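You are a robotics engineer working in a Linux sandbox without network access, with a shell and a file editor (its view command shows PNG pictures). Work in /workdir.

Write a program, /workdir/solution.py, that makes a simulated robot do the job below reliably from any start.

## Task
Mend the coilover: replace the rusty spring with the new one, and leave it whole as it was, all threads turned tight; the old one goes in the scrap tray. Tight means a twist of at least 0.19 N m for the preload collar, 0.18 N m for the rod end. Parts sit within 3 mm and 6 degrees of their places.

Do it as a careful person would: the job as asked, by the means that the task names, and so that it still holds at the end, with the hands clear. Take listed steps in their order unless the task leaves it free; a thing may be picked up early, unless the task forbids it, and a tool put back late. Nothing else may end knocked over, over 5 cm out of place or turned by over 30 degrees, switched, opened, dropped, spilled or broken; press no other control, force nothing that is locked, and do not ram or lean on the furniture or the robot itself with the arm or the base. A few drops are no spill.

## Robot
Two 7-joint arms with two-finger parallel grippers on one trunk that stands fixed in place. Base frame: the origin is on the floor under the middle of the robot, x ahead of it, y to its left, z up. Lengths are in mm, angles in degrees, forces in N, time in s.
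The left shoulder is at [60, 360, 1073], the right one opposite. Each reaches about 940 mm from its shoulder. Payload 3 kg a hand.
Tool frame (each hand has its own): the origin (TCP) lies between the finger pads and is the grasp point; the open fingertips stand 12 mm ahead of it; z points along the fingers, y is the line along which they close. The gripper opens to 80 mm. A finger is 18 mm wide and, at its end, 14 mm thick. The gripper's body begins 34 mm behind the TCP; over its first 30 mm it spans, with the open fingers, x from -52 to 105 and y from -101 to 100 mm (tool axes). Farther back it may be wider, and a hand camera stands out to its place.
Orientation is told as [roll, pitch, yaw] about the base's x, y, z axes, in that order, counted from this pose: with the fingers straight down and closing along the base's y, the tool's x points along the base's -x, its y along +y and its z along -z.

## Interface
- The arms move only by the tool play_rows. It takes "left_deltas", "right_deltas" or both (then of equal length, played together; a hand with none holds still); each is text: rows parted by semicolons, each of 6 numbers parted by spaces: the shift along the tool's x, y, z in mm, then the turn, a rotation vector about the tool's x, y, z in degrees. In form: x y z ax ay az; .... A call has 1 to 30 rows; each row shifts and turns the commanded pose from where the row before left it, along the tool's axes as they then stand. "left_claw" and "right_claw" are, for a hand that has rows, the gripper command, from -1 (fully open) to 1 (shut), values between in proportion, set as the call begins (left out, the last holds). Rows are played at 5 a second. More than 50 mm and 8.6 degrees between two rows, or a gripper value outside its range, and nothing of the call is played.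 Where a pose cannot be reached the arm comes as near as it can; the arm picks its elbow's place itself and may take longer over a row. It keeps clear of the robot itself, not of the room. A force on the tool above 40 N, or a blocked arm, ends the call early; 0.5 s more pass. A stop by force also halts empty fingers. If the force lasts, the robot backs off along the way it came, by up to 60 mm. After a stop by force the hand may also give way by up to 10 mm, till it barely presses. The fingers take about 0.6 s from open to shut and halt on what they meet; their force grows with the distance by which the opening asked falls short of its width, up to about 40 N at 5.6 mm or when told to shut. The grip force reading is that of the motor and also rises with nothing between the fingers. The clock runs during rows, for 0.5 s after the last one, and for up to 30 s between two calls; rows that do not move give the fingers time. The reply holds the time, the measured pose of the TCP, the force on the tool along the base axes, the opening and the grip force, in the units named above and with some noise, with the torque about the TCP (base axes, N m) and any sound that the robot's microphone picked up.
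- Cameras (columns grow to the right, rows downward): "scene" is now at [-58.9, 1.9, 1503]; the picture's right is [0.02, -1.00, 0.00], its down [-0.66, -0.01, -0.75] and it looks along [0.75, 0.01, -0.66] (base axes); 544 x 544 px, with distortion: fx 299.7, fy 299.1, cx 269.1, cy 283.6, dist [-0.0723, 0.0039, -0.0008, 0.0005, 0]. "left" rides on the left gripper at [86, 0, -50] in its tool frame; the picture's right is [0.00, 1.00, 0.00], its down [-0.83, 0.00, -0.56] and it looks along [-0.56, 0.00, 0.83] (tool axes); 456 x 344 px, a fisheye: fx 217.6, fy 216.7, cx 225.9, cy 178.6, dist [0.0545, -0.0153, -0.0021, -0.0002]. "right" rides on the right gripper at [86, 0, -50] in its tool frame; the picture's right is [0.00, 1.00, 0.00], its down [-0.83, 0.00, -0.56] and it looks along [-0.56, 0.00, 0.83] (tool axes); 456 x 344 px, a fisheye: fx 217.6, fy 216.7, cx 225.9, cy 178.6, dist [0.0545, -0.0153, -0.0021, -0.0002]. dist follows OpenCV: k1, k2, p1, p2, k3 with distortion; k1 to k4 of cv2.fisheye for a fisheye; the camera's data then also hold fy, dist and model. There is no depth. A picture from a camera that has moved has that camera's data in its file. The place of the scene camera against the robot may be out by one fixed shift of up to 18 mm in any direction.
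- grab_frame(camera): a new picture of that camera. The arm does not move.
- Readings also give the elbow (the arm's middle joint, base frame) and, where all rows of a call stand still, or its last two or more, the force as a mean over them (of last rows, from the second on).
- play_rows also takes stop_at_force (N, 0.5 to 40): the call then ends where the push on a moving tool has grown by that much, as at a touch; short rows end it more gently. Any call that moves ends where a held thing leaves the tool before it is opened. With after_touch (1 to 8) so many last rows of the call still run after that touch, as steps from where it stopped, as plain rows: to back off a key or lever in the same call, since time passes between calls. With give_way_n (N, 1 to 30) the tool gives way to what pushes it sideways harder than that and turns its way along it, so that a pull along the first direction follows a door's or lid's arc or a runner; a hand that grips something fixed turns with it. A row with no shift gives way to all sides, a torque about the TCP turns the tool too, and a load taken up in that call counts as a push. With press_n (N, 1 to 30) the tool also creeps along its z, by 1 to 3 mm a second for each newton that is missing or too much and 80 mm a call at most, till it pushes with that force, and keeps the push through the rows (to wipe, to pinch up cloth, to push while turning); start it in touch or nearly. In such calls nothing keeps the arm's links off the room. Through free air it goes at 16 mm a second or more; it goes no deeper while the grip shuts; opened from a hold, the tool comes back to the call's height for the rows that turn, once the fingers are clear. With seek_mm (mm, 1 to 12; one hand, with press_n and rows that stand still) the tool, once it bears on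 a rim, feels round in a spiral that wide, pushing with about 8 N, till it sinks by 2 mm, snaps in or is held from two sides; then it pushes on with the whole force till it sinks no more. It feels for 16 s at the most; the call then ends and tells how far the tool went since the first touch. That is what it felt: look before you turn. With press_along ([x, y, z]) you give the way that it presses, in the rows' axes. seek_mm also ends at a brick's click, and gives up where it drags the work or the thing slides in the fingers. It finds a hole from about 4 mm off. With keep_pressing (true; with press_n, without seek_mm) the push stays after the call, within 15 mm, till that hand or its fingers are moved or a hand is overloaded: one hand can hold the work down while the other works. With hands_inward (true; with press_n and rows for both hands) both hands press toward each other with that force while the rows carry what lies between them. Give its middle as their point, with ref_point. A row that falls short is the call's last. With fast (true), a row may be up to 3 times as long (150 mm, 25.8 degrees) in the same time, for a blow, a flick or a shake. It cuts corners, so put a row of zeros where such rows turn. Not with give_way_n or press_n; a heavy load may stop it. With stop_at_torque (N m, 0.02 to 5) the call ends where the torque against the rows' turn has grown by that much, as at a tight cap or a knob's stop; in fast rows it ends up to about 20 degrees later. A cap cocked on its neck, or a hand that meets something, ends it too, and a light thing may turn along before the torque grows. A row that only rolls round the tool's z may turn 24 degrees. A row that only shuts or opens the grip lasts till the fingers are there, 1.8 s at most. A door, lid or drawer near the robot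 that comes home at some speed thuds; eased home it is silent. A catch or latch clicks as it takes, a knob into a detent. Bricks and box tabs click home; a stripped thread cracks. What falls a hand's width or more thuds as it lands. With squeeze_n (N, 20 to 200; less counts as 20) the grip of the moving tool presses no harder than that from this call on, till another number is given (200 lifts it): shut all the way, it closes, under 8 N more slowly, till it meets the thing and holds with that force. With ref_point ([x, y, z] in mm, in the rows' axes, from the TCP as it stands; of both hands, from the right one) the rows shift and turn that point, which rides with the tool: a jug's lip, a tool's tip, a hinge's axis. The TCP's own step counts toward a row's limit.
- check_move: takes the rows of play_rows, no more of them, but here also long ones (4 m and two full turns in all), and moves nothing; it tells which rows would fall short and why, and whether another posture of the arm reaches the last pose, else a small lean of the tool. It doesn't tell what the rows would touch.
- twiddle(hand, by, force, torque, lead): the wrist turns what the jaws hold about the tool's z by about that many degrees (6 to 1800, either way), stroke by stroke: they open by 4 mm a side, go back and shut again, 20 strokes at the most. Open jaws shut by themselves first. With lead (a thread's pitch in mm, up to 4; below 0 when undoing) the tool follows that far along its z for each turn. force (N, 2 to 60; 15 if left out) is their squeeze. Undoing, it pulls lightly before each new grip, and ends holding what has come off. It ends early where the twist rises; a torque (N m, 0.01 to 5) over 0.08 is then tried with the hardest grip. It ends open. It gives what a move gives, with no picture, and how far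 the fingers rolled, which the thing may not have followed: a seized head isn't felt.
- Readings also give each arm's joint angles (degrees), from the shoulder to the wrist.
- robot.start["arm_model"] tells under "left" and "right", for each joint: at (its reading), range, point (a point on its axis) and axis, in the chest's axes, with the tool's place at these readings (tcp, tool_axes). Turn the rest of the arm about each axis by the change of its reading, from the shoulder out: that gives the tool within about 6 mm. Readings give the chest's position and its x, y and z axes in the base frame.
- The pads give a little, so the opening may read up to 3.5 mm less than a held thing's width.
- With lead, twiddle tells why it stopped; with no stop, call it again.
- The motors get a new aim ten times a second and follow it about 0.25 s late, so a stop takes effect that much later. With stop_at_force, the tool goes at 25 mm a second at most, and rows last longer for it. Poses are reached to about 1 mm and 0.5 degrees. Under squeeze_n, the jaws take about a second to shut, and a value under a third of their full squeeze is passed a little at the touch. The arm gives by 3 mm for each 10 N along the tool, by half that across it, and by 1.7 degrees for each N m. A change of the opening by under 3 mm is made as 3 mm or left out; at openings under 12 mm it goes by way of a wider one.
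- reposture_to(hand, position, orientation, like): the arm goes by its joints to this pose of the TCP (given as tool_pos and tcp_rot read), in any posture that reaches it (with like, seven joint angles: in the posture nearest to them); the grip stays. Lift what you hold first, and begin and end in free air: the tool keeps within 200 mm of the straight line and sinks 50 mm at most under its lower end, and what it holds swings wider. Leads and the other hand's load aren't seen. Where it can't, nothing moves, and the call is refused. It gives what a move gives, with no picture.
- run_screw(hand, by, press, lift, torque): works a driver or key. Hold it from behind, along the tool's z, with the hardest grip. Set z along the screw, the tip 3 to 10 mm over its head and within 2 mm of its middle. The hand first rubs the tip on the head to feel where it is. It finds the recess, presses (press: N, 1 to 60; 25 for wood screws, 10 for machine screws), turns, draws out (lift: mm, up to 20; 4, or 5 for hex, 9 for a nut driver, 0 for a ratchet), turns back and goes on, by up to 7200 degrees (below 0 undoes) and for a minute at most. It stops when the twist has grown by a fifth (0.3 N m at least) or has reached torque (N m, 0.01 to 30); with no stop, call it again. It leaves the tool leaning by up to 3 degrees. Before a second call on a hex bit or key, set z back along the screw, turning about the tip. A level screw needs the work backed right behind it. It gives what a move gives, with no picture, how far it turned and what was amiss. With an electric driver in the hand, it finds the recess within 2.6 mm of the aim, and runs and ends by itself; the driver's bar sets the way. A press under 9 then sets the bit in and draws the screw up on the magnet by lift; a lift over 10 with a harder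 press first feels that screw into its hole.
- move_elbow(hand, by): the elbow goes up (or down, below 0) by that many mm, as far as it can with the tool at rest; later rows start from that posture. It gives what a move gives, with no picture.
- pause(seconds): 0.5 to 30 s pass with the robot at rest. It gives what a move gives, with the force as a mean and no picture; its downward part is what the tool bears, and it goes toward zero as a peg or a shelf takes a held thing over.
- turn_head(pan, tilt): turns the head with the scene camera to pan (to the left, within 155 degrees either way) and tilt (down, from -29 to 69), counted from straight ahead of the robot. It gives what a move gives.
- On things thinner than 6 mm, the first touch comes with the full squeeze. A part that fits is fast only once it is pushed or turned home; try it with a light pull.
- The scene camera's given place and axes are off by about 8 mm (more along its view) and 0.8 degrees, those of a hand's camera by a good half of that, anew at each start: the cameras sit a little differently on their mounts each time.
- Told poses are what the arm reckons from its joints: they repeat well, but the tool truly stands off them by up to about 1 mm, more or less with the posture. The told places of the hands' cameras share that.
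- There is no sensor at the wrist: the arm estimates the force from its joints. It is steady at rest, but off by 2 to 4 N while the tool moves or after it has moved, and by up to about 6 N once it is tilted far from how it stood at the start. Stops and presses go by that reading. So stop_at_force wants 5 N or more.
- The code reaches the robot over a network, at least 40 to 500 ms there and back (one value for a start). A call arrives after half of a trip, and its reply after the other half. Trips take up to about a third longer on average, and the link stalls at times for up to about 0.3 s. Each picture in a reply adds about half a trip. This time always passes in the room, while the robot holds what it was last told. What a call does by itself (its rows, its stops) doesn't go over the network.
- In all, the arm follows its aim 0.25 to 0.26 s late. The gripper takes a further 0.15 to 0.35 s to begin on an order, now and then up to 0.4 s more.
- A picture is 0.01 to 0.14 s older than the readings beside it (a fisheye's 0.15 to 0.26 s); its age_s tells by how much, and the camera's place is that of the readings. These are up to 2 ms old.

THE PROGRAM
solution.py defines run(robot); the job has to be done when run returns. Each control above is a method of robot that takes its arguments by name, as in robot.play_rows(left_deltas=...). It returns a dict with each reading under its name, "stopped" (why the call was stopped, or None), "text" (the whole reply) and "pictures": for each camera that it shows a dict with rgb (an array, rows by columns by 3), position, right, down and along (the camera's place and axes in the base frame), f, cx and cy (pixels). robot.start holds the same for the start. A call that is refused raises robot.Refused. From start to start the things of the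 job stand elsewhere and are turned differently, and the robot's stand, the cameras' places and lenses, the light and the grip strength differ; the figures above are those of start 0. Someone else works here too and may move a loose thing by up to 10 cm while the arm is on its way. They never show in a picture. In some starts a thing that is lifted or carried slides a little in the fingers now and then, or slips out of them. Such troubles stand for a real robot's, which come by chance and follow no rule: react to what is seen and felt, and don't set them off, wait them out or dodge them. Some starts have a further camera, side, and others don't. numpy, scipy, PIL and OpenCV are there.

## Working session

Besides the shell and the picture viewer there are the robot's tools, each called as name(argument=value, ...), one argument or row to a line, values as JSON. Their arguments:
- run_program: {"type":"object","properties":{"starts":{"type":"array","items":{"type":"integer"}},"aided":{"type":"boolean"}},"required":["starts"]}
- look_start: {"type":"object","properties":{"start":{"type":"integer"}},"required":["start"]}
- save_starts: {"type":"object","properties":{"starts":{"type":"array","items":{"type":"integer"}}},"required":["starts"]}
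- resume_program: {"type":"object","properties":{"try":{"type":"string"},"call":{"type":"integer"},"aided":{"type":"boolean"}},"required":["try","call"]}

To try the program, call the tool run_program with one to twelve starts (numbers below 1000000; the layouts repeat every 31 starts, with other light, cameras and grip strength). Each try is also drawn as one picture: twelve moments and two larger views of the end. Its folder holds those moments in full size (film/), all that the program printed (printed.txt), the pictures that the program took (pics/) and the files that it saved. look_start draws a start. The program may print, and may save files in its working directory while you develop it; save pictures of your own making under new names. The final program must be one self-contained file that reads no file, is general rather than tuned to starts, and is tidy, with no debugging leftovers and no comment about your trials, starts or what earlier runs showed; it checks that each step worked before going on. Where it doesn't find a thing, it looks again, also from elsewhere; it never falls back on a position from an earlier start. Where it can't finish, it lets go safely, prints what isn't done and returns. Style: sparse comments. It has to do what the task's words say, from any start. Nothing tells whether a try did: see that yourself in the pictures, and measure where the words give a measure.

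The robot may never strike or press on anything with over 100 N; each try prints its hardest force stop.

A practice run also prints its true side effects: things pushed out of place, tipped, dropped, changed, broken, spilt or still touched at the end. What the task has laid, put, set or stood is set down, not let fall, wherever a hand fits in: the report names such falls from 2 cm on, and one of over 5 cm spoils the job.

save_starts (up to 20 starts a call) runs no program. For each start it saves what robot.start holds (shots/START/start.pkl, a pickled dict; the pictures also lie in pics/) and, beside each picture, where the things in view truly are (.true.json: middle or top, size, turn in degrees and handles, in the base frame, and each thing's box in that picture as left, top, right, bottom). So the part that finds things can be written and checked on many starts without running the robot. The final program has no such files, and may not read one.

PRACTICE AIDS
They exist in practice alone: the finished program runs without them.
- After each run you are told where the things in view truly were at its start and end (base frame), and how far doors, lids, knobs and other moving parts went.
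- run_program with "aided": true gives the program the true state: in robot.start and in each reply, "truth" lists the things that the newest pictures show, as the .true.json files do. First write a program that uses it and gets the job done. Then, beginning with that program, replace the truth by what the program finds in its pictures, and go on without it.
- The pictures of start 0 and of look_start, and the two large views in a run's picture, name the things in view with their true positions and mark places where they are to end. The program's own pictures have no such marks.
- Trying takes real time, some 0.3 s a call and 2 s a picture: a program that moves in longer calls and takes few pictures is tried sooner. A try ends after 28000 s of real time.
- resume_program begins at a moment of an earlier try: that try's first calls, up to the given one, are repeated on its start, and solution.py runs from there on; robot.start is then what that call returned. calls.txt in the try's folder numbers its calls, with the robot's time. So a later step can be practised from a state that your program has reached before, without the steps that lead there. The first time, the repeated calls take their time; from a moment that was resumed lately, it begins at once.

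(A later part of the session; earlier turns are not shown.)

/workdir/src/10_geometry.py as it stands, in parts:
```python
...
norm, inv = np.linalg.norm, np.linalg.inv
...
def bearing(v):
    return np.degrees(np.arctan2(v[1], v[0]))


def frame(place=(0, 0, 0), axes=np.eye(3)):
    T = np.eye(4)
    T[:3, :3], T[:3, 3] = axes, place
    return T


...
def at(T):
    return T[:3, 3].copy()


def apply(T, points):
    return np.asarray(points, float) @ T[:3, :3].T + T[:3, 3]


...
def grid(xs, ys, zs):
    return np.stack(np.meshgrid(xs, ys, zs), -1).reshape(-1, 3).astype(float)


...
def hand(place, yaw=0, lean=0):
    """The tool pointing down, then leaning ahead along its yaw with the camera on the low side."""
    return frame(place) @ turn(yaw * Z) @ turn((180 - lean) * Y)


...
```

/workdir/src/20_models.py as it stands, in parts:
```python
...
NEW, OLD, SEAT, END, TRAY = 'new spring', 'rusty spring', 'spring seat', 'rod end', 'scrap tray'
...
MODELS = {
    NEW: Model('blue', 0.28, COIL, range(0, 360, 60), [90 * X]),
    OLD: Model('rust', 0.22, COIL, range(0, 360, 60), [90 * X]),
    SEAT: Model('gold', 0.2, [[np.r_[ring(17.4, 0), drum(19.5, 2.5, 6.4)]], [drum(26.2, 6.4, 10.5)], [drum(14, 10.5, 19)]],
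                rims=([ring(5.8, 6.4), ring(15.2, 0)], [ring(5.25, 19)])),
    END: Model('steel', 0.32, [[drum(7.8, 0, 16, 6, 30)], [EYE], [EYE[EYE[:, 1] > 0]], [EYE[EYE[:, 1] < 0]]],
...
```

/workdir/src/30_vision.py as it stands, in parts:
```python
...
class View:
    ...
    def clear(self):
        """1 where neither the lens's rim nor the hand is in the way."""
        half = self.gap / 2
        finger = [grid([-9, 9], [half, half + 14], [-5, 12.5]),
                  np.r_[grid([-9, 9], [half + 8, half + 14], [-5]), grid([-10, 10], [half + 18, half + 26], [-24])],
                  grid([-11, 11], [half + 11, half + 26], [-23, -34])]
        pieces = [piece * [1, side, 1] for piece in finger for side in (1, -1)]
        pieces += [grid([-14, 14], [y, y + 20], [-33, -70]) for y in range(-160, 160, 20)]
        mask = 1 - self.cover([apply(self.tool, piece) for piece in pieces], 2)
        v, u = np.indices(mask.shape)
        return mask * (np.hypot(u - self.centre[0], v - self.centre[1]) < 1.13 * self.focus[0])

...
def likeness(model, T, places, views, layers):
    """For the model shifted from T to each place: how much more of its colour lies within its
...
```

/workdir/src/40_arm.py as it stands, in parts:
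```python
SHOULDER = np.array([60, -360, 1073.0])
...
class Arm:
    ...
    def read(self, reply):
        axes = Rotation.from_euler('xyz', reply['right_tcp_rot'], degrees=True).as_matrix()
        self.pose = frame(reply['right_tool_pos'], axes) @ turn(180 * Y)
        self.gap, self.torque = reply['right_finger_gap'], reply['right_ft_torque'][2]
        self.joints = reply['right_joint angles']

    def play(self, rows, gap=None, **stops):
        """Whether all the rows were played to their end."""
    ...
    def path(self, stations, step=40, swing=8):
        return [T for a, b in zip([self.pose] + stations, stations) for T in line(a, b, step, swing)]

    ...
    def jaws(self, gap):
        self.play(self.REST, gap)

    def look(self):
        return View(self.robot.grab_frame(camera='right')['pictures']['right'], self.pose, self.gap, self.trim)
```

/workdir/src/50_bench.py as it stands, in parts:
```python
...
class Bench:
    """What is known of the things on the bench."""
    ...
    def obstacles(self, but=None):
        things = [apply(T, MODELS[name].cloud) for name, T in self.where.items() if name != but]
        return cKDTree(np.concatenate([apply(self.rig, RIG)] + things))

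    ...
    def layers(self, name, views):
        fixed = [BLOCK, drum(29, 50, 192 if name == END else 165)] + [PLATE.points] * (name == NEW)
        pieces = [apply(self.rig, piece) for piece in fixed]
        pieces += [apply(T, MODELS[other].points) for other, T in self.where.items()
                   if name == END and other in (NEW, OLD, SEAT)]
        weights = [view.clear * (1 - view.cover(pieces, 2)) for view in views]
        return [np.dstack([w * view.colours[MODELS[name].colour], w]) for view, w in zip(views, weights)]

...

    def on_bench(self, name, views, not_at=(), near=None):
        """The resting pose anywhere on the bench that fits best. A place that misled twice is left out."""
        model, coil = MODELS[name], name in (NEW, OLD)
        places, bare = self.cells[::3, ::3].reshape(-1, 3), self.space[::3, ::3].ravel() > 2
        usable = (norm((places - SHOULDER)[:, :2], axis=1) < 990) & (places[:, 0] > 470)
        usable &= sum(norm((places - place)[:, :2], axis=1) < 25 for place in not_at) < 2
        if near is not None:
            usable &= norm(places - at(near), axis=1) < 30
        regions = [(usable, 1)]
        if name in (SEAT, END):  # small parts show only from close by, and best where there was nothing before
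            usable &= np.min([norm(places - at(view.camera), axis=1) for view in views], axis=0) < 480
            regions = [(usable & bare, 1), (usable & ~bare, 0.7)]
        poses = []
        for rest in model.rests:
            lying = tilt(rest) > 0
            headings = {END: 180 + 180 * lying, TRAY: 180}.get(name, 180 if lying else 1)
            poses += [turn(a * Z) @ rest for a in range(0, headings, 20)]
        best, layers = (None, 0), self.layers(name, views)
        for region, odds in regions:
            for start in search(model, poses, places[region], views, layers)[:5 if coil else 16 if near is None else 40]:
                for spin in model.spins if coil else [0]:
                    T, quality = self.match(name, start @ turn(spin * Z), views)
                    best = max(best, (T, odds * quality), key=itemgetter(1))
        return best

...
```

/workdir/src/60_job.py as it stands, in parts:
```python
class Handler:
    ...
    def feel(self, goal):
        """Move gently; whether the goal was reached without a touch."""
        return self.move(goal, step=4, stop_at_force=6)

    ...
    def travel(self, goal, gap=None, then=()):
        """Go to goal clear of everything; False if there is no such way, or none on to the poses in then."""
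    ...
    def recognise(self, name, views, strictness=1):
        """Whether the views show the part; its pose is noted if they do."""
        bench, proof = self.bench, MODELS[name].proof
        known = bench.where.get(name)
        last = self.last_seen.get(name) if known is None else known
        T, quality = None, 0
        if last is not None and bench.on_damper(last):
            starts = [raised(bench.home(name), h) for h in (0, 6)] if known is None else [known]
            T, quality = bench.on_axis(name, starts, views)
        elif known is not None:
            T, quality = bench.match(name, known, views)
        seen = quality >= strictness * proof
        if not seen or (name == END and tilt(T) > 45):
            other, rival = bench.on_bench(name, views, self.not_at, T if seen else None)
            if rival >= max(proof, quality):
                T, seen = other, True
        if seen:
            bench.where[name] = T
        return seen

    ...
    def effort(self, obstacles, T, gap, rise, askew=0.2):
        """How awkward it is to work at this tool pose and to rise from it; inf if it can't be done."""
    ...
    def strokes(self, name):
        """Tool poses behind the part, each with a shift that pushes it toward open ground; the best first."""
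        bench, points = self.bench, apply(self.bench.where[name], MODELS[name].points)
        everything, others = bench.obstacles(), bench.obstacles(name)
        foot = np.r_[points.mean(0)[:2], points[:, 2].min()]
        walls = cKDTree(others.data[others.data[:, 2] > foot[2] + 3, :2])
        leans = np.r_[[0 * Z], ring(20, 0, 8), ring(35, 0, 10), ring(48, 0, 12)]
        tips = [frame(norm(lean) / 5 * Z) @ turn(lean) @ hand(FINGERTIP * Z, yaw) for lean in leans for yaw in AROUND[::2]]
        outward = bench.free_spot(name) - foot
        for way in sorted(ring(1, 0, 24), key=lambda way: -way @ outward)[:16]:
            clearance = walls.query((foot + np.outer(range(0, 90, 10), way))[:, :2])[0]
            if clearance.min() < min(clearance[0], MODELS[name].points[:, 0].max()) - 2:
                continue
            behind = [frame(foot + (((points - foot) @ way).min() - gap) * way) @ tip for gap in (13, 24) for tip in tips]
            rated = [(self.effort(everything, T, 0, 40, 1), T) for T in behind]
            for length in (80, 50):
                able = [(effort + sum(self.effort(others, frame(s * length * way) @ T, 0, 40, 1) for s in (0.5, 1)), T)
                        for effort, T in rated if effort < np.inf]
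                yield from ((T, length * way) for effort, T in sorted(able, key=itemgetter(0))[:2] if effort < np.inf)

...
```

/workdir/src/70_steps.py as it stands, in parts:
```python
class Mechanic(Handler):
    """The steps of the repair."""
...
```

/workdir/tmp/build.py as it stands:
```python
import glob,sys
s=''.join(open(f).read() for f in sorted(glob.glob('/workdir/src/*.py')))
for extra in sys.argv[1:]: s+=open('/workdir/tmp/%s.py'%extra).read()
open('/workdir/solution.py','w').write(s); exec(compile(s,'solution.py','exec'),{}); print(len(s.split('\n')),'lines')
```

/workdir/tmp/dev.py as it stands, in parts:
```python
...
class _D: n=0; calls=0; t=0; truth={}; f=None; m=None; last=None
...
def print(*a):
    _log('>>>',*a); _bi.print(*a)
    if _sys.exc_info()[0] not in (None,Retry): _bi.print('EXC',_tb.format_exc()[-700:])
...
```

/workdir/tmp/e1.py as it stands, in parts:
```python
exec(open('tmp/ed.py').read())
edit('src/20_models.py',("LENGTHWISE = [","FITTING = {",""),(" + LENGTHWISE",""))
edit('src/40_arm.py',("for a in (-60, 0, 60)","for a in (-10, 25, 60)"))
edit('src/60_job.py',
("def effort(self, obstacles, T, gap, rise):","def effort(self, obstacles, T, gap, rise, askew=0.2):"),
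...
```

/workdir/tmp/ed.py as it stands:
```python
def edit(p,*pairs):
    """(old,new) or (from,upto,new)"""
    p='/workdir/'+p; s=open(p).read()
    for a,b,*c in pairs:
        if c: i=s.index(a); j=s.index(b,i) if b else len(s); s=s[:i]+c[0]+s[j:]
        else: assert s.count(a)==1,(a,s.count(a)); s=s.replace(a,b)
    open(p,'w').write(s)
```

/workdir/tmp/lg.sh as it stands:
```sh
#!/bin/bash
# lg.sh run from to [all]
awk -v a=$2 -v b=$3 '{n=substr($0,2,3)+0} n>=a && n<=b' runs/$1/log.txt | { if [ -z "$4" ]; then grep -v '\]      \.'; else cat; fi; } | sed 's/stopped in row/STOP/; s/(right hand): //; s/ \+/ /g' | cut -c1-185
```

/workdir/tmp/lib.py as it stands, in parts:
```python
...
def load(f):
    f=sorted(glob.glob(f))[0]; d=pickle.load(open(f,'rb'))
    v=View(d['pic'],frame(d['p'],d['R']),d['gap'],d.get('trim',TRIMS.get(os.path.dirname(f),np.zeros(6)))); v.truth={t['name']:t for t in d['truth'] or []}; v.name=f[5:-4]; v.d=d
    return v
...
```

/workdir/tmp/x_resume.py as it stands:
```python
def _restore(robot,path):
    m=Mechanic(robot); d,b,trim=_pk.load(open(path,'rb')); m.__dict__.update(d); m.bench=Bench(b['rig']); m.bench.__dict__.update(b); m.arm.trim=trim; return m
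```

```bash
cd /workdir && python3 - <<'E'
exec(open('tmp/ed.py').read())
edit('src/30_vision.py',("grid([-10, 10], [half + 18, half + 26], [-24])],","grid([-11, 13], [half + 18, half + 28], [-24])],"),("grid([-11, 11], [half + 11, half + 26], [-23, -34])]","grid([-11, 14], [half + 11, half + 28], [-23, -34])]"))
E
cat > tmp/t14.py <<'E'
exec(open('/workdir/tmp/lib.py').read()); cv2.setNumThreads(1)
R=pickle.load(open('tmp/endbench.pk','rb')); M=MODELS[END]
sets=[r[0] for r in R if len(r[0])==2 or (r[2][0]<160 and r[3][0]>0)][::2]
L=sorted(glob.glob('runs/037_start33/*_locate.pkl'))
sets+=[[a,b] for a,b in zip(L,L[1:]) if int(b[-14:-11])-int(a[-14:-11])==1][:16]
for fs in sets:
    run=os.path.dirname(fs[0]); n=[int(l[1:].split()[0]) for l in open(run+'/log.txt') if os.path.basename(fs[-1])[:-4] in l][0]
    st=[s for s in sorted(glob.glob(run+'/state_???.pk')) if int(s[-6:-3])<n][-1]
    _,bb,trim=pickle.load(open(st,'rb')); b=Bench(bb['rig']); b.__dict__.update(bb); b.where.pop(END,None)
    views=[load(f) for f in fs]; C=[]; om=b.match; lay=b.layers(END,views)
    t=[v.truth.get('rod end') for v in views if v.truth.get('rod end')]
    if not t: continue
    def match(n,T,v):
        T,q=om(n,T,v); C.append((q,likeness(M,T,np.zeros((1,3)),v,lay)[0],norm(apply(T,M.middle)-t[0]['centre'])<20,*at(T)[:2])); return T,q
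    b.match=match; b.on_bench(END,views); k=len(C); b.on_bench(END,views,[t[0]['centre']]*2)
    f=lambda S:'%.2f %.2f (%4.0f %4.0f)'%(lambda m:(m[0],m[1],m[3],m[4]))(max(S)) if S else '-'*21
    print(fs[-1][5:-4].ljust(30),len(fs),'true',f([c for c in C[:k] if c[2]]),'| false',f([c for c in C[:k] if not c[2]]),'| excl',f([c for c in C[k:] if not c[2]]))
E
python3 tmp/t14.py
```

```text
028_start12/013_locate         2 true 0.55 0.76 ( 556  -90) | false 0.29 0.35 ( 510 -176) | excl 0.29 0.35 ( 510 -176)
028_start12/043_locate         2 true 0.46 0.81 ( 560  -91) | false 0.27 0.30 ( 505 -367) | excl 0.27 0.27 ( 505 -366)
028_start12/057_confirm        1 true 0.26 0.28 ( 572  -93) | false 0.23 0.26 ( 501 -137) | excl 0.23 0.26 ( 501 -137)
028_start7/018_bears_out       1 true 0.50 0.54 ( 698 -400) | false 0.24 0.24 ( 775 -502) | excl 0.29 0.33 ( 768 -497)
028_start7/049_bears_out       1 true 0.52 0.47 ( 723 -385) | false 0.24 0.09 ( 795 -526) | excl 0.26 0.15 ( 808 -496)
028_start7/051_confirm         1 true 0.37 0.24 ( 723 -385) | false --------------------- | excl 0.11 0.21 ( 717 -392)
028_start7/055_bears_out       1 true 0.51 0.43 ( 717 -377) | false 0.27 0.09 ( 795 -526) | excl 0.27 0.09 ( 795 -526)
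028_start7/057_confirm         1 true 0.36 0.33 ( 717 -377) | false --------------------- | excl 0.14 0.33 ( 714 -380)
028_start8/063_bears_out       1 true 0.44 0.66 ( 627  -86) | false 0.22 0.28 ( 507   90) | excl 0.30 0.19 ( 507   44)
028_start8/065_confirm         1 true 0.22 0.45 ( 624  -88) | false 0.23 0.01 ( 785    8) | excl 0.23 0.01 ( 785    8)
028_start9/015_bears_out       1 true 0.44 0.64 ( 650  -64) | false 0.14 0.03 ( 822  -75) | excl 0.14 0.03 ( 822  -75)
028_start9/031_locate          2 true 0.56 0.75 ( 649  -65) | false 0.18 0.38 ( 477 -302) | excl 0.27 0.27 ( 507 -273)
028_start9/064_confirm         1 true 0.36 0.58 ( 650  -65) | false 0.53 0.46 ( 768 -388) | excl 0.70 0.41 ( 808 -399)
028_start9/068_bears_out       1 true 0.46 0.63 ( 649  -64) | false 0.11 0.17 ( 651  -78) | excl 0.14 0.21 ( 684  -81)
028_start9/070_confirm         1 true 0.26 0.53 ( 660  -71) | false 0.51 0.29 ( 795 -397) | excl 0.73 0.37 ( 811 -399)
028_start9/074_bears_out       1 true 0.45 0.62 ( 650  -64) | false 0.13 0.45 ( 651  -77) | excl 0.14 0.16 ( 685  -77)
028_start9/076_confirm         1 true 0.36 0.48 ( 652  -65) | false 0.51 0.21 ( 807  154) | excl 0.51 0.21 ( 807  154)
034_start1/045_confirm         1 true 0.37 0.52 ( 765  -21) | false 0.18 0.09 ( 768   92) | excl 0.19 0.31 (1000  -52)
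034_start1/048_locate          2 true 0.41 0.71 ( 765  -22) | false 0.19 0.30 ( 477 -266) | excl 0.27 0.28 ( 513  -85)
034_start1/050_locate          2 true 0.42 0.58 ( 764  -23) | false 0.36 0.41 ( 504 -343) | excl 0.51 0.39 ( 504 -441)
034_start1/052_locate          2 true 0.49 0.60 ( 785  -12) | false 0.19 0.45 ( 499 -374) | excl 0.34 0.46 ( 773  -66)
034_start1/054_locate          2 true 0.39 0.67 ( 763  -23) | false 0.14 0.44 ( 513 -282) | excl 0.16 0.30 ( 508 -252)
034_start1/079_confirm         1 true 0.30 0.57 ( 765  -21) | false 0.24 0.04 ( 774  102) | excl 0.24 0.04 ( 774  102)
037_start33/022_locate         2 true 0.64 0.74 ( 630   22) | false 0.56 0.44 ( 504 -560) | excl 0.56 0.44 ( 504 -560)
037_start33/039_locate         2 true 0.69 0.77 ( 631   22) | false 0.31 0.58 ( 631   15) | excl 0.32 0.44 ( 637   64)
037_start33/066_locate         2 true 0.36 0.47 ( 771   14) | false 0.33 0.25 ( 507 -176) | excl 0.33 0.25 ( 507 -176)
037_start33/069_locate         2 true 0.39 0.64 ( 780    1) | false 0.27 0.28 ( 773    3) | excl 0.22 0.40 ( 475 -223)
037_start33/072_locate         2 true 0.38 0.49 ( 805   12) | false 0.11 0.50 ( 509  251) | excl 0.19 0.29 ( 505   91)
037_start33/078_locate         2 true --------------------- | false 0.34 0.36 ( 505 -418) | excl 0.34 0.36 ( 505 -418)
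037_start33/081_locate         2 true 0.48 0.42 ( 807    7) | false 0.38 0.46 ( 794   34) | excl 0.29 0.47 ( 502 -367)
037_start33/082_locate         2 true 0.37 0.51 ( 774   -5) | false 0.38 0.26 ( 784   -3) | excl 0.28 0.49 ( 502 -366)
037_start33/083_locate         2 true 0.43 0.35 ( 806   -5) | false 0.39 0.45 ( 806   21) | excl 0.28 0.33 ( 813 -813)
037_start33/084_locate         2 true 0.42 0.52 ( 806    9) | false --------------------- | excl 0.33 0.22 ( 506 -407)
037_start33/088_locate         2 true --------------------- | false 0.36 0.34 ( 509 -386) | excl 0.36 0.34 ( 509 -386)
037_start33/091_locate         2 true 0.39 0.51 ( 771   -1) | false 0.41 0.42 ( 802   28) | excl 0.35 0.23 ( 506 -266)
037_start33/094_locate         2 true 0.39 0.39 ( 806    6) | false 0.30 0.48 ( 794   30) | excl 0.34 0.28 ( 469 -167)
037_start33/098_locate         2 true --------------------- | false 0.40 0.38 ( 644 -809) | excl 0.40 0.38 ( 644 -809)
037_start33/103_locate         2 true 0.40 0.45 ( 806    8) | false 0.29 0.44 ( 771   -3) | excl 0.26 -0.00 ( 793   11)
037_start33/104_locate         2 true 0.41 0.54 ( 806    6) | false 0.42 0.44 ( 788   36) | excl 0.33 0.47 ( 774    6)
```

```bash
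cd /workdir && bash tmp/lg.sh 037_start33 287 297 all | cut -c1-150; python3 - <<'E'
exec(open('/workdir/tmp/lib.py').read())
d,b,trim=pickle.load(open('runs/037_start33/state_260.pk','rb'))
for k,T in b['where'].items(): print(k,at(T),bearing(T[:,0]))
print(apply(b['where'][TRAY],[[-59,-84,0],[59,84,0],[-59,84,0],[59,-84,0]]))
E
cat tmp/t12.py
```

```text
[287 418] look 067_bears_out
[287 418] match rod end q 0.27 [752.4 5.4 750.2] yaw -170 tilt 78 ERR [ 4.4 3.4 -10.8] (yaw 4 tilt 159)
[287 418] on_bench rod end q 0.33 [755.9 9.6 750.3] yaw 20 tilt 78 ERR [ 7.9 7.6 -10.7] (yaw 4 tilt 159)
[287 418] free_spot [ 690. -310. 739.2]
[287 418] free_spot [ 690. -310. 739.2]
[289 433] . [700.2, 12.0, 882.2] [0.2, 47.9, -179.9] F [-0.9, -3.1, 0.8] Tz 0.18 gap 0.0 q [ 29 39 1 98 -91 22 -68]
[290 435] . [700.7, 11.9, 796.7] [0.2, 47.9, -179.9] F [-0.5, -3.8, 0.4] Tz 0.3 gap 0.0 q [ 31 49 -1 92 -101 22 -57]
[291 438] . [699.8, 11.9, 754.5] [0.2, 47.9, -179.9] F [-0.6, -1.9, 2.4] Tz 0.25 gap 0.0 q [ 31 55 -1 88 -105 22 -52] STOP 13 the force on the tool ch
[292 439] . [700.1, 11.7, 756.6] [0.2, 47.9, -179.9] F [-1.6, -2.0, 0.6] Tz 0.23 gap 0.0 q [ 31 54 -1 88 -104 22 -52]
[293 443] . [750.5, 11.8, 756.5] [0.2, 47.8, -180.0] F [-2.5, -1.9, 0.7] Tz 0.1 gap 0.0 q [ 28 61 0 77 -96 20 -64]
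[294 444] . [746.2, 12.1, 796.3] [0.2, 47.9, -179.9] F [-0.4, -2.4, 0.3] Tz 0.19 gap 0.0 q [ 27 55 0 82 -94 20 -67]
[296 451] . [723.5, -28.6, 999.1] [0.2, -8.2, 26.6] F [-1.1, -0.2, -0.7] Tz 0.18 gap 80.0 q [ 15 35 15 83 -10 56 5]
[297 451] look 068_locate
scrap tray [823.89  83.43 737.61] -179.8497414792551
rod end [630.   20.  739.2] 29.999999999999996
rusty spring [810.2   64.26 740.76] -101.35815368331039
new spring [ 806.72 -128.34  817.1 ] -116.59116421019402
spring seat [ 806.38 -128.81  920.02] 16.717388309109268
[[882.67 167.58 737.61]
 [765.11  -0.72 737.61]
 [883.11  -0.41 737.61]
 [764.67 167.28 737.61]]
exec(open('/workdir/tmp/lib.py').read())
d,bb,trim=pickle.load(open('runs/034_start1/state_201.pk','rb')); b=Bench(bb['rig']); b.__dict__.update(bb)
m=Mechanic.__new__(Mechanic); m.__dict__.update(d); m.bench=b; b.where.pop(END)
name={'e':END,'s':SEAT}[sys.argv[1]]; b.where.pop(name,None); out=''
for dx in range(-60,121,45):
    row=[]
    for dy in range(-135,136,45):
        p=at(b.rig)+[dx,dy,10*(abs(dx)<46 and abs(dy)<62)]
        b.where[name]=frame(p)@turn(40*Z)@MODELS[name].rests[name==END]
        s=next(m.strokes(name),None)
        row.append('    -     ' if s is None else '%4d/%d/%2d'%(bearing(s[1]),round(norm(s[1])),180-tilt(s[0])))
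    out+='%4d '%dx+' '.join(row)+'\n'
print(name,time.process_time(),'\n'+out)
```

```bash
cd /workdir && python3 - <<'E'
exec(open('tmp/ed.py').read())
edit('src/60_job.py',
("""            clearance = walls.query((foot + np.outer(range(0, 90, 10), way))[:, :2])[0]
            if clearance.min() < min(clearance[0], MODELS[name].points[:, 0].max()) - 2:""",
"""            clearance = walls.query((foot + np.outer(range(0, 90, 2), way))[:, :2])[0]
            if clearance.min() < np.clip(clearance[0], 6, MODELS[name].points[:, 0].max()) - 2:"""),
("""            other, rival = bench.on_bench(name, views, self.not_at, T if seen else None)
""","""            around = (at(T), 30) if seen else (at(last), 140) if len(views) == 1 else (SHOULDER, 990)
            other, rival = bench.on_bench(name, views, *around, self.not_at)
"""))
edit('src/50_bench.py',
("    def on_bench(","        regions = [(usable, 1)]",'''    def on_bench(self, name, views, centre, radius, not_at):
        """The resting pose within a circle on the bench that fits best. A place that misled twice is left out."""
        model, coil = MODELS[name], name in (NEW, OLD)
        places, bare = self.cells[::3, ::3].reshape(-1, 3), self.space[::3, ::3].ravel() > 2
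        usable = (norm((places - centre)[:, :2], axis=1) < radius) & (places[:, 0] > 470)
        usable &= sum(norm((places - place)[:, :2], axis=1) < 25 for place in not_at) < 2
'''),
("[:5 if coil else 16 if near is None else 40]","[:5 if coil else 16 if radius > 50 else 40]"))
E
python3 tmp/build.py dev; df -h /workdir | tail -1; du -sh runs
```

```text
1476 lines
/dev/vda        252G  4.6G   77G   6% /
3.2G	runs
```

run_program(
  starts=[32,34,36,39,42,43,44,45],
  aided=true,
)

```text
start 32: the program ran to its end; ended at 476 s after 303 calls; force stops 0; side effects: none; picture: runs/038_start32/film.png
truly, at the start (base frame, mm): damper middle [808.0, -130.0, 850.0], turned -90.0 degrees; spring guide middle [808.0, -130.0, 822.0], turned -89.0 degrees; bump stop middle [808.0, -130.0, 893.0], turned -90.0 degrees; spring middle [676.0, -203.0, 793.0], turned -172.0 degrees; top spring seat middle [808.0, -130.0, 929.0], turned -90.0 degrees; preload collar middle [808.0, -130.0, 810.0], turned -90.0 degrees; rod end middle [808.0, -130.0, 960.0], turned -90.0 degrees; rusty spring middle [808.0, -130.0, 872.0], turned -90.0 degrees; scrap top [822.0, 85.0, 744.0], turned -90.0 degrees
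truly, at the end (base frame, mm): damper middle [808.0, -130.0, 850.0], turned -93.0 degrees; spring guide middle [808.0, -130.0, 822.0], turned -91.0 degrees; bump stop middle [808.0, -130.0, 894.0], turned -92.0 degrees; spring middle [808.0, -130.0, 872.0], turned 179.0 degrees; top spring seat middle [808.0, -130.0, 929.0], turned -73.0 degrees; preload collar middle [808.0, -130.0, 810.0], turned -93.0 degrees; rod end middle [808.0, -130.0, 960.0], turned 89.0 degrees; rusty spring middle [814.0, 61.0, 797.0], turned -82.0 degrees; scrap top [822.0, 85.0, 744.0], turned -90.0 degrees
The coilover is mended.

start 34: the program ran to its end; ended at 530 s after 306 calls; force stops 0; side effects: none; picture: runs/038_start34/film.png
truly, at the start (base frame, mm): damper middle [808.0, -130.0, 850.0], turned -90.0 degrees; spring guide middle [808.0, -130.0, 822.0], turned -89.0 degrees; bump stop middle [808.0, -130.0, 893.0], turned -90.0 degrees; spring middle [680.0, -213.0, 793.0], turned -76.0 degrees; top spring seat middle [808.0, -130.0, 929.0], turned -90.0 degrees; preload collar middle [808.0, -130.0, 810.0], turned -90.0 degrees; rod end middle [808.0, -130.0, 960.0], turned -90.0 degrees; rusty spring middle [808.0, -130.0, 872.0], turned -90.0 degrees; scrap top [822.0, 85.0, 744.0], turned -90.0 degrees; scrap tray middle [822.0, 85.0, 760.0], turned -90.0 degrees
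truly, at the end (base frame, mm): damper middle [808.0, -130.0, 850.0], turned -93.0 degrees; spring guide middle [808.0, -131.0, 822.0], turned -90.0 degrees; bump stop middle [808.0, -131.0, 893.0], turned -92.0 degrees; spring middle [809.0, -131.0, 872.0], turned -77.0 degrees; top spring seat middle [808.0, -131.0, 929.0], turned -79.0 degrees; preload collar middle [808.0, -130.0, 810.0], turned -93.0 degrees; rod end middle [808.0, -130.0, 960.0], turned 89.0 degrees; rusty spring middle [812.0, 65.0, 797.0], turned -83.0 degrees; scrap top [822.0, 85.0, 744.0], turned -90.0 degrees
The coilover is mended.

start 36: the program ran to its end; ended at 715 s after 461 calls; force stops 0; side effects: none; picture: runs/038_start36/film.png
truly, at the start (base frame, mm): damper middle [808.0, -130.0, 850.0], turned -90.0 degrees; spring guide middle [808.0, -130.0, 822.0], turned -89.0 degrees; bump stop middle [808.0, -130.0, 893.0], turned -90.0 degrees; spring middle [688.0, -59.0, 793.0], turned -58.0 degrees; top spring seat middle [808.0, -130.0, 929.0], turned -90.0 degrees; preload collar middle [808.0, -130.0, 810.0], turned -90.0 degrees; rod end middle [808.0, -130.0, 960.0], turned -90.0 degrees; rusty spring middle [808.0, -130.0, 872.0], turned -90.0 degrees; scrap top [822.0, 85.0, 744.0], turned -90.0 degrees; scrap tray middle [822.0, 85.0, 760.0], turned -90.0 degrees
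truly, at the end (base frame, mm): damper middle [808.0, -130.0, 850.0], turned -93.0 degrees; spring guide middle [808.0, -129.0, 822.0], turned -93.0 degrees; bump stop middle [808.0, -130.0, 894.0], turned -96.0 degrees; spring middle [808.0, -129.0, 872.0], turned -76.0 degrees; top spring seat middle [808.0, -129.0, 929.0], turned -57.0 degrees; preload collar middle [808.0, -130.0, 810.0], turned -93.0 degrees; rod end middle [808.0, -130.0, 960.0], turned 88.0 degrees; rusty spring middle [812.0, 65.0, 797.0], turned -158.0 degrees; scrap top [822.0, 85.0, 744.0], turned -90.0 degrees
Held up: the rod end slipped out of the fingers.
Held up: the rod end slipped out of the fingers.
Held up: the rod end slipped out of the fingers.
Held up: the rod end slipped out of the fingers.
The coilover is mended.

start 39: the program ran to its end; ended at 476 s after 309 calls; force stops 0; side effects: none; picture: runs/038_start39/film.png
truly, at the start (base frame, mm): damper middle [808.0, -180.0, 850.0], turned -90.0 degrees; spring guide middle [808.0, -180.0, 822.0], turned -89.0 degrees; bump stop middle [808.0, -180.0, 893.0], turned -90.0 degrees; spring middle [766.0, -353.0, 793.0], turned -48.0 degrees; top spring seat middle [808.0, -180.0, 929.0], turned -90.0 degrees; preload collar middle [808.0, -180.0, 810.0], turned -90.0 degrees; rod end middle [808.0, -180.0, 960.0], turned -90.0 degrees; rusty spring middle [808.0, -180.0, 872.0], turned -90.0 degrees; scrap top [822.0, 35.0, 744.0], turned -90.0 degrees
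truly, at the end (base frame, mm): damper middle [808.0, -180.0, 850.0], turned -93.0 degrees; spring guide middle [808.0, -180.0, 822.0], turned -90.0 degrees; bump stop middle [808.0, -180.0, 894.0], turned -106.0 degrees; spring middle [808.0, -180.0, 872.0], turned -39.0 degrees; top spring seat middle [808.0, -180.0, 929.0], turned -59.0 degrees; preload collar middle [808.0, -180.0, 810.0], turned -93.0 degrees; rod end middle [808.0, -180.0, 960.0], turned 87.0 degrees; rusty spring middle [813.0, 16.0, 797.0], turned -77.0 degrees; scrap top [822.0, 35.0, 744.0], turned -90.0 degrees
The coilover is mended.

start 42: the program ran to its end; ended at 454 s after 306 calls; force stops 0; side effects: none; picture: runs/038_start42/film.png
truly, at the start (base frame, mm): damper middle [808.0, -130.0, 850.0], turned -90.0 degrees; spring guide middle [808.0, -130.0, 822.0], turned -89.0 degrees; bump stop middle [808.0, -130.0, 893.0], turned -90.0 degrees; spring middle [840.0, -295.0, 793.0], turned 46.0 degrees; top spring seat middle [808.0, -130.0, 929.0], turned -90.0 degrees; preload collar middle [808.0, -130.0, 810.0], turned -90.0 degrees; rod end middle [808.0, -130.0, 960.0], turned -90.0 degrees; rusty spring middle [808.0, -130.0, 872.0], turned -90.0 degrees; scrap top [822.0, 85.0, 744.0], turned -90.0 degrees
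truly, at the end (base frame, mm): damper middle [808.0, -130.0, 850.0], turned -93.0 degrees; spring guide middle [808.0, -130.0, 822.0], turned -87.0 degrees; bump stop middle [808.0, -130.0, 894.0], turned -101.0 degrees; spring middle [808.0, -130.0, 872.0], turned 47.0 degrees; top spring seat middle [808.0, -130.0, 929.0], turned -33.0 degrees; preload collar middle [808.0, -130.0, 810.0], turned -93.0 degrees; rod end middle [808.0, -130.0, 960.0], turned 87.0 degrees; rusty spring middle [812.0, 64.0, 797.0], turned -75.0 degrees; scrap top [822.0, 85.0, 744.0], turned -90.0 degrees
The coilover is mended.

start 43: the program ran to its end; ended at 458 s after 317 calls; force stops 0; side effects: none; picture: runs/038_start43/film.png
truly, at the start (base frame, mm): damper middle [808.0, -130.0, 850.0], turned -90.0 degrees; spring guide middle [808.0, -130.0, 822.0], turned -89.0 degrees; bump stop middle [808.0, -130.0, 893.0], turned -90.0 degrees; spring middle [698.0, -188.0, 793.0], turned 50.0 degrees; top spring seat middle [808.0, -130.0, 929.0], turned -90.0 degrees; preload collar middle [808.0, -130.0, 810.0], turned -90.0 degrees; rod end middle [808.0, -130.0, 960.0], turned -90.0 degrees; rusty spring middle [808.0, -130.0, 872.0], turned -90.0 degrees; scrap top [822.0, 85.0, 744.0], turned -90.0 degrees
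truly, at the end (base frame, mm): damper middle [808.0, -130.0, 850.0], turned -93.0 degrees; spring guide middle [808.0, -130.0, 822.0], turned -95.0 degrees; bump stop middle [808.0, -130.0, 894.0], turned -87.0 degrees; spring middle [807.0, -130.0, 872.0], turned 46.0 degrees; top spring seat middle [808.0, -130.0, 929.0], turned -27.0 degrees; preload collar middle [808.0, -130.0, 810.0], turned -93.0 degrees; rod end middle [808.0, -130.0, 960.0], turned 89.0 degrees; rusty spring middle [815.0, 62.0, 797.0], turned -79.0 degrees; scrap top [822.0, 85.0, 744.0], turned -90.0 degrees
The coilover is mended.

start 44: the program ran to its end; ended at 559 s after 323 calls; force stops 0; side effects: none; picture: runs/038_start44/film.png
truly, at the start (base frame, mm): damper middle [808.0, -130.0, 850.0], turned -90.0 degrees; spring guide middle [808.0, -130.0, 822.0], turned -89.0 degrees; bump stop middle [808.0, -130.0, 893.0], turned -90.0 degrees; spring middle [717.0, -265.0, 793.0], turned -101.0 degrees; top spring seat middle [808.0, -130.0, 929.0], turned -90.0 degrees; preload collar middle [808.0, -130.0, 810.0], turned -90.0 degrees; rod end middle [808.0, -130.0, 960.0], turned -90.0 degrees; rusty spring middle [808.0, -130.0, 872.0], turned -90.0 degrees; scrap top [822.0, 85.0, 744.0], turned -90.0 degrees
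truly, at the end (base frame, mm): damper middle [808.0, -130.0, 850.0], turned -93.0 degrees; spring guide middle [808.0, -130.0, 822.0], turned -92.0 degrees; bump stop middle [808.0, -130.0, 894.0], turned -91.0 degrees; spring middle [809.0, -130.0, 872.0], turned -110.0 degrees; top spring seat middle [808.0, -130.0, 929.0], turned -76.0 degrees; preload collar middle [808.0, -130.0, 810.0], turned -93.0 degrees; rod end middle [808.0, -130.0, 960.0], turned 88.0 degrees; rusty spring middle [808.0, 67.0, 797.0], turned -78.0 degrees; scrap top [822.0, 85.0, 744.0], turned -90.0 degrees
Held up: the new spring has moved.
The coilover is mended.

start 45: the program ran to its end; ended at 493 s after 306 calls; force stops 0; side effects: none; picture: runs/038_start45/film.png
truly, at the start (base frame, mm): damper middle [808.0, -180.0, 850.0], turned -90.0 degrees; spring guide middle [808.0, -180.0, 822.0], turned -89.0 degrees; bump stop middle [808.0, -180.0, 893.0], turned -90.0 degrees; spring middle [814.0, -341.0, 793.0], turned -133.0 degrees; top spring seat middle [808.0, -180.0, 929.0], turned -90.0 degrees; preload collar middle [808.0, -180.0, 810.0], turned -90.0 degrees; rod end middle [808.0, -180.0, 960.0], turned -90.0 degrees; rusty spring middle [808.0, -180.0, 872.0], turned -90.0 degrees; scrap top [822.0, 35.0, 744.0], turned -90.0 degrees
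truly, at the end (base frame, mm): damper middle [808.0, -181.0, 850.0], turned -93.0 degrees; spring guide middle [808.0, -180.0, 822.0], turned -93.0 degrees; bump stop middle [808.0, -181.0, 894.0], turned -91.0 degrees; spring middle [808.0, -181.0, 872.0], turned -116.0 degrees; top spring seat middle [808.0, -180.0, 929.0], turned -67.0 degrees; preload collar middle [808.0, -181.0, 810.0], turned -93.0 degrees; rod end middle [808.0, -181.0, 960.0], turned 88.0 degrees; rusty spring middle [812.0, 15.0, 797.0], turned -178.0 degrees; scrap top [822.0, 35.0, 744.0], turned -90.0 degrees
The coilover is mended.
```

```bash
cd /workdir; ls runs/038_start32/*.pk; tail -3 runs/038_start32/calls.txt | cut -c1-200; python3 - <<'E'
exec(open('/workdir/tmp/lib.py').read())
f=sorted(glob.glob('runs/038_start32/*.pkl'))[3]
for t in pickle.load(open(f,'rb'))['truth']:
    if t['name'] in('preload collar','spring guide','damper'): print(t)
d,bb,trim=pickle.load(open(sorted(glob.glob('runs/038_start32/*.pk'))[-1],'rb')); b=Bench(bb['rig']); b.__dict__.update(bb)
m=Mechanic.__new__(Mechanic); m.__dict__.update(d); m.bench=b; ob=b.obstacles()
for lean in (-60,-70,-80,-90):
    print(lean,[(y,round(e,1)) for y in range(0,360,10) for e in [m.effort(ob,hand(at(b.rig)+69*Z,y,lean),80,20)] if e<99])
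E
```

```text
runs/038_start32/state_000.pk
runs/038_start32/state_001.pk
runs/038_start32/state_026.pk
runs/038_start32/state_095.pk
runs/038_start32/state_119.pk
runs/038_start32/state_147.pk
runs/038_start32/state_169.pk
runs/038_start32/state_191.pk
runs/038_start32/state_299.pk
runs/038_start32/state_301.pk
301 472.8 s play_rows
302 473.0 s check_move
303 475.7 s play_rows
{'name': 'damper', 'centre': [808.0, -130.0, 850.0], 'size': [54.0, 54.0, 196.0], 'yaw': -90.0, 'tilt': 0, 'foot_top_z': [752.0, 948.0]}
{'name': 'spring guide', 'centre': [808.0, -130.0, 822.0], 'size': [53.0, 53.0, 13.0], 'yaw': -89.0, 'tilt': 0, 'foot_top_z': [816.0, 829.0]}
{'name': 'preload collar', 'centre': [808.0, -130.0, 810.0], 'size': [54.0, 54.0, 12.0], 'yaw': -90.0, 'tilt': 0, 'foot_top_z': [804.0, 816.0]}
-60 []
-70 []
-80 [(130, np.float64(6.1)), (140, np.float64(5.7)), (150, np.float64(6.5)), (160, np.float64(7.8)), (170, np.float64(8.8)), (180, np.float64(9.1)), (190, np.float64(9.2)), (200, np.float64(9.4)), (210, np.float64(9.5)), (270, np.float64(5.6))]
-90 [(160, np.float64(8.4)), (170, np.float64(9.1)), (180, np.float64(9.3)), (190, np.float64(9.4)), (200, np.float64(9.5)), (210, np.float64(9.6)), (270, np.float64(6.1))]
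```

```bash
cd /workdir && cat > tmp/x_lab.py <<'E'

def _run(robot):
    m=_restore(robot,'/workdir/runs/038_start32/state_301.pk'); b=m.bench; arm=m.arm; c=at(b.rig)+67*Z
    def say(tag):
        arm.look(); t=_D.truth; r=_D.last
        print(tag,'T',r['right_ft_torque'],'F',r['right_contact_force'],'gap',arm.gap,'yaw %.1f'%bearing(arm.pose[:,2]),{k:t[k]['yaw'] for k in('damper','preload collar') if k in t})
    for y,l in ((130,-80),(140,-80),(120,-80),(270,-80),(150,-80),(280,-80),(290,-80),(270,-90)):
        T=hand(c,y,l); back=T@frame(-50*Z)
        if m.travel(back,80,[T]): break
    else: return print('no way')
    print(y,l,m.feel(T)); say('open')
    def swing(a):
        arm.play([[0,0,0,*(arm.pose[:3,:3].T@Z*a)]]+3*arm.REST)
    for k in range(3): swing(-3); say('free -3')
    for k in range(3): swing(3); say('free +3')
    arm.jaws(0); say('shut')
    for k in range(5): swing(-1.5); say('tighten -1.5')
    for k in range(9): swing(3); say('loosen +3')
    arm.jaws(80); say('open')
E
python3 tmp/build.py dev x_resume x_lab
```

```text
1498 lines
```

resume_program(
  try="038_start32",
  call=303,
  aided=true,
)

```text
start 32: the program ran to its end; ended at 525 s after 49 calls; force stops 0; side effects: none; picture: runs/039_start32/film.png
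truly, at the start (base frame, mm): damper middle [808.0, -130.0, 850.0], turned -90.0 degrees; spring guide middle [808.0, -130.0, 822.0], turned -89.0 degrees; bump stop middle [808.0, -130.0, 893.0], turned -90.0 degrees; spring middle [676.0, -203.0, 793.0], turned -172.0 degrees; top spring seat middle [808.0, -130.0, 929.0], turned -90.0 degrees; preload collar middle [808.0, -130.0, 810.0], turned -90.0 degrees; rod end middle [808.0, -130.0, 960.0], turned -90.0 degrees; rusty spring middle [808.0, -130.0, 872.0], turned -90.0 degrees; scrap top [822.0, 85.0, 744.0], turned -90.0 degrees
truly, at the end (base frame, mm): damper middle [808.0, -130.0, 850.0], turned -87.0 degrees; spring guide middle [808.0, -130.0, 822.0], turned -86.0 degrees; bump stop middle [808.0, -130.0, 894.0], turned -87.0 degrees; spring middle [808.0, -130.0, 872.0], turned -175.0 degrees; top spring seat middle [808.0, -130.0, 929.0], turned -67.0 degrees; preload collar middle [808.0, -130.0, 810.0], turned -87.0 degrees; rod end middle [808.0, -130.0, 960.0], turned 95.0 degrees; rusty spring middle [814.0, 61.0, 797.0], turned -82.0 degrees; scrap top [822.0, 85.0, 744.0], turned -90.0 degrees; scrap tray middle [822.0, 85.0, 760.0], turned -90.0 degrees; peg board middle [793.0, -420.0, 749.0], turned -90.0 degrees; leaflet middle [1153.0, 80.0, 873.0], turned -98.0 degrees; damper rest middle [958.0, 243.0, 756.0], turned -90.0 degrees
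93.0}
free -3 T [0.05, 0.08, 0.13] F [-1.0, 0.6, 1.2] gap 80.1 yaw -52.7 {'damper': -93.0, 'preload collar': -93.0}
free -3 T [0.07, 0.05, 0.19] F [-0.6, 0.1, 1.2] gap 80.1 yaw -55.7 {'damper': -93.0, 'preload collar': -93.0}
free -3 T [0.1, -0.05, 0.2] F [-0.7, -0.6, 1.0] gap 80.1 yaw -58.6 {'damper': -93.0, 'preload collar': -93.0}
free +3 T [0.11, 0.01, 0.21] F [-1.1, -0.5, -0.2] gap 80.1 yaw -56.1 {'damper': -93.0, 'preload collar': -93.0}
free +3 T [0.1, 0.09, 0.34] F [-2.6, -0.6, 1.0] gap 80.1 yaw -53.1 {'damper': -93.0, 'preload collar': -93.0}
free +3 T [0.01, -0.01, 0.23] F [-2.0, 0.0, 0.8] gap 80.1 yaw -50.0 {'damper': -93.0, 'preload collar': -93.0}
shut T [0.04, 0.04, 0.19] F [-1.9, 0.0, 0.8] gap 53.6 yaw -50.0 {'damper': -93.0, 'preload collar': -93.0}
tighten -1.5 T [0.17, 0.13, 0.75] F [-4.5, -2.0, 1.0] gap 53.6 yaw -50.5 {'damper': -93.0, 'preload collar': -93.0}
tighten -1.5 T [0.09, -0.11, 1.06] F [-2.8, -2.5, 1.5] gap 53.3 yaw -51.6 {'damper': -93.0, 'preload collar': -93.0}
tighten -1.5 T [-0.05, -0.12, 1.05] F [-5.0, -0.7, 0.9] gap 53.3 yaw -53.0 {'damper': -93.0, 'preload collar': -93.0}
tighten -1.5 T [0.09, -0.04, 0.62] F [-3.1, -1.5, 1.8] gap 53.3 yaw -55.2 {'damper': -93.0, 'preload collar': -93.0}
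tighten -1.5 T [0.21, 0.08, 0.7] F [-1.3, -1.5, 2.3] gap 53.0 yaw -56.5 {'damper': -93.0, 'preload collar': -93.0}
loosen +3 T [0.09, 0.04, 0.23] F [-1.1, -1.1, 1.2] gap 53.0 yaw -54.3 {'damper': -91.0, 'preload collar': -91.0}
loosen +3 T [-0.08, -0.03, 0.23] F [-0.4, 0.3, -0.7] gap 53.0 yaw -51.3 {'damper': -88.0, 'preload collar': -88.0}
loosen +3 T [-0.02, -0.12, -0.68] F [3.5, 0.5, -0.6] gap 53.0 yaw -50.0 {'damper': -87.0, 'preload collar': -87.0}
loosen +3 T [-0.09, -0.2, -1.01] F [4.0, 2.4, -1.0] gap 53.3 yaw -47.2 {'damper': -87.0, 'preload collar': -87.0}
loosen +3 T [-0.1, -0.28, -0.75] F [6.1, 0.6, -1.4] gap 53.6 yaw -44.1 {'damper': -87.0, 'preload collar': -87.0}
loosen +3 T [-0.09, -0.24, -0.58] F [1.2, -1.5, -1.0] gap 53.6 yaw -41.0 {'damper': -87.0, 'preload collar': -87.0}
loosen +3 T [-0.02, -0.15, -0.58] F [-2.7, -0.3, -0.1] gap 53.3 yaw -37.5 {'damper': -87.0, 'preload collar': -87.0}
loosen +3 T [-0.06, -0.2, -0.3] F [0.9, -0.2, -0.5] gap 53.0 yaw -34.3 {'damper': -87.0, 'preload collar': -87.0}
loosen +3 T [0.08, -0.24, -0.46] F [2.7, -0.9, 0.2] gap 52.8 yaw -31.1 {'damper': -87.0, 'preload collar': -87.0}
open T [-0.07, -0.14, 0.08] F [-1.7, 0.0, 0.5] gap 79.8 yaw -30.3 {'damper': -87.0, 'preload collar': -87.0}
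```

```bash
cd /workdir && sed -i 's/c=at(b.rig)+67\*Z/c=np.r_[at(b.rig)[:2],816.5]/; s/range(3): swing(-3); say(.free -3.)/range(2): swing(-3); say("free -3")/; s/range(3): swing(3); say(.free +3.)/range(2): swing(3); say("free +3")/; s/range(9): swing(3)/range(6): swing(3)/' tmp/x_lab.py && python3 - <<'E'
s=open('/workdir/tmp/x_lab.py').read()
s=s.replace("    arm.jaws(80); say('open')\n","    for k in range(7): swing(-3); say('tighten -3')\n    arm.jaws(80); say('open')\n").replace("'T',r['right_ft_torque'],'F',r['right_contact_force'],","'T',r['right_ft_torque'][2],").replace("{k:t[k]['yaw'] for k in('damper','preload collar') if k in t}","[t[k]['yaw'] for k in('damper','preload collar','spring guide') if k in t]")
open('/workdir/tmp/x_lab.py','w').write(s)
E
python3 tmp/build.py dev x_resume x_lab
```

```text
1499 lines
```

resume_program(
  try="038_start32",
  call=303,
  aided=true,
)

```text
start 32: the program ran to its end; ended at 530 s after 53 calls; force stops 0; side effects: none; picture: runs/040_start32/film.png
truly, at the start (base frame, mm): damper middle [808.0, -130.0, 850.0], turned -90.0 degrees; spring guide middle [808.0, -130.0, 822.0], turned -89.0 degrees; bump stop middle [808.0, -130.0, 893.0], turned -90.0 degrees; spring middle [676.0, -203.0, 793.0], turned -172.0 degrees; top spring seat middle [808.0, -130.0, 929.0], turned -90.0 degrees; preload collar middle [808.0, -130.0, 810.0], turned -90.0 degrees; rod end middle [808.0, -130.0, 960.0], turned -90.0 degrees; rusty spring middle [808.0, -130.0, 872.0], turned -90.0 degrees; scrap top [822.0, 85.0, 744.0], turned -90.0 degrees
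truly, at the end (base frame, mm): damper middle [808.0, -130.0, 850.0], turned -93.0 degrees; spring guide middle [808.0, -129.0, 822.0], turned -92.0 degrees; bump stop middle [808.0, -130.0, 894.0], turned -93.0 degrees; spring middle [808.0, -130.0, 872.0], turned 179.0 degrees; top spring seat middle [808.0, -130.0, 929.0], turned -73.0 degrees; preload collar middle [808.0, -130.0, 810.0], turned -93.0 degrees; rod end middle [808.0, -130.0, 960.0], turned 89.0 degrees; rusty spring middle [814.0, 61.0, 797.0], turned -82.0 degrees; scrap top [822.0, 85.0, 744.0], turned -90.0 degrees; scrap tray middle [822.0, 85.0, 760.0], turned -90.0 degrees; peg board middle [793.0, -420.0, 749.0], turned -90.0 degrees; leaflet middle [1153.0, 80.0, 873.0], turned -98.0 degrees; damper rest middle [958.0, 243.0, 756.0], turned -90.0 degrees
130 -80 True
open T 0.26 gap 80.1 yaw -49.9 [-93.0, -93.0, -91.0]
free -3 T 0.09 gap 80.1 yaw -52.9 [-93.0, -93.0, -91.0]
free -3 T 0.11 gap 80.1 yaw -55.8 [-93.0, -93.0, -91.0]
free +3 T 0.15 gap 80.1 yaw -52.8 [-93.0, -93.0, -91.0]
free +3 T 0.27 gap 80.1 yaw -49.7 [-93.0, -93.0, -91.0]
shut T 0.3 gap 53.3 yaw -49.7 [-93.0, -93.0, -91.0]
tighten -1.5 T 0.54 gap 53.3 yaw -50.7 [-93.0, -93.0, -92.0]
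tighten -1.5 T 0.66 gap 53.0 yaw -51.9 [-93.0, -93.0, -92.0]
tighten -1.5 T 1.01 gap 52.8 yaw -53.0 [-93.0, -93.0, -92.0]
tighten -1.5 T 0.53 gap 52.8 yaw -55.2 [-93.0, -93.0, -92.0]
tighten -1.5 T 0.7 gap 52.5 yaw -56.7 [-93.0, -93.0, -92.0]
loosen +3 T 0.15 gap 52.5 yaw -54.3 [-91.0, -91.0, -89.0]
loosen +3 T 0.14 gap 52.5 yaw -51.5 [-88.0, -88.0, -87.0]
loosen +3 T -0.25 gap 52.5 yaw -49.3 [-87.0, -86.0, -84.0]
loosen +3 T -0.39 gap 52.5 yaw -45.9 [-87.0, -82.0, -81.0]
loosen +3 T -0.19 gap 52.5 yaw -43.1 [-87.0, -79.0, -78.0]
loosen +3 T -0.24 gap 52.5 yaw -40.2 [-87.0, -77.0, -75.0]
tighten -3 T 0.09 gap 52.5 yaw -42.4 [-89.0, -79.0, -77.0]
tighten -3 T 0.09 gap 52.5 yaw -45.4 [-92.0, -82.0, -80.0]
tighten -3 T 0.47 gap 52.5 yaw -47.5 [-93.0, -84.0, -82.0]
tighten -3 T 0.54 gap 52.5 yaw -50.6 [-93.0, -87.0, -86.0]
tighten -3 T 0.57 gap 52.5 yaw -53.3 [-93.0, -90.0, -88.0]
tighten -3 T 0.63 gap 52.5 yaw -56.5 [-93.0, -93.0, -91.0]
tighten -3 T 0.91 gap 52.8 yaw -59.4 [-93.0, -93.0, -92.0]
open T 0.24 gap 79.8 yaw -59.1 [-93.0, -93.0, -92.0]
```

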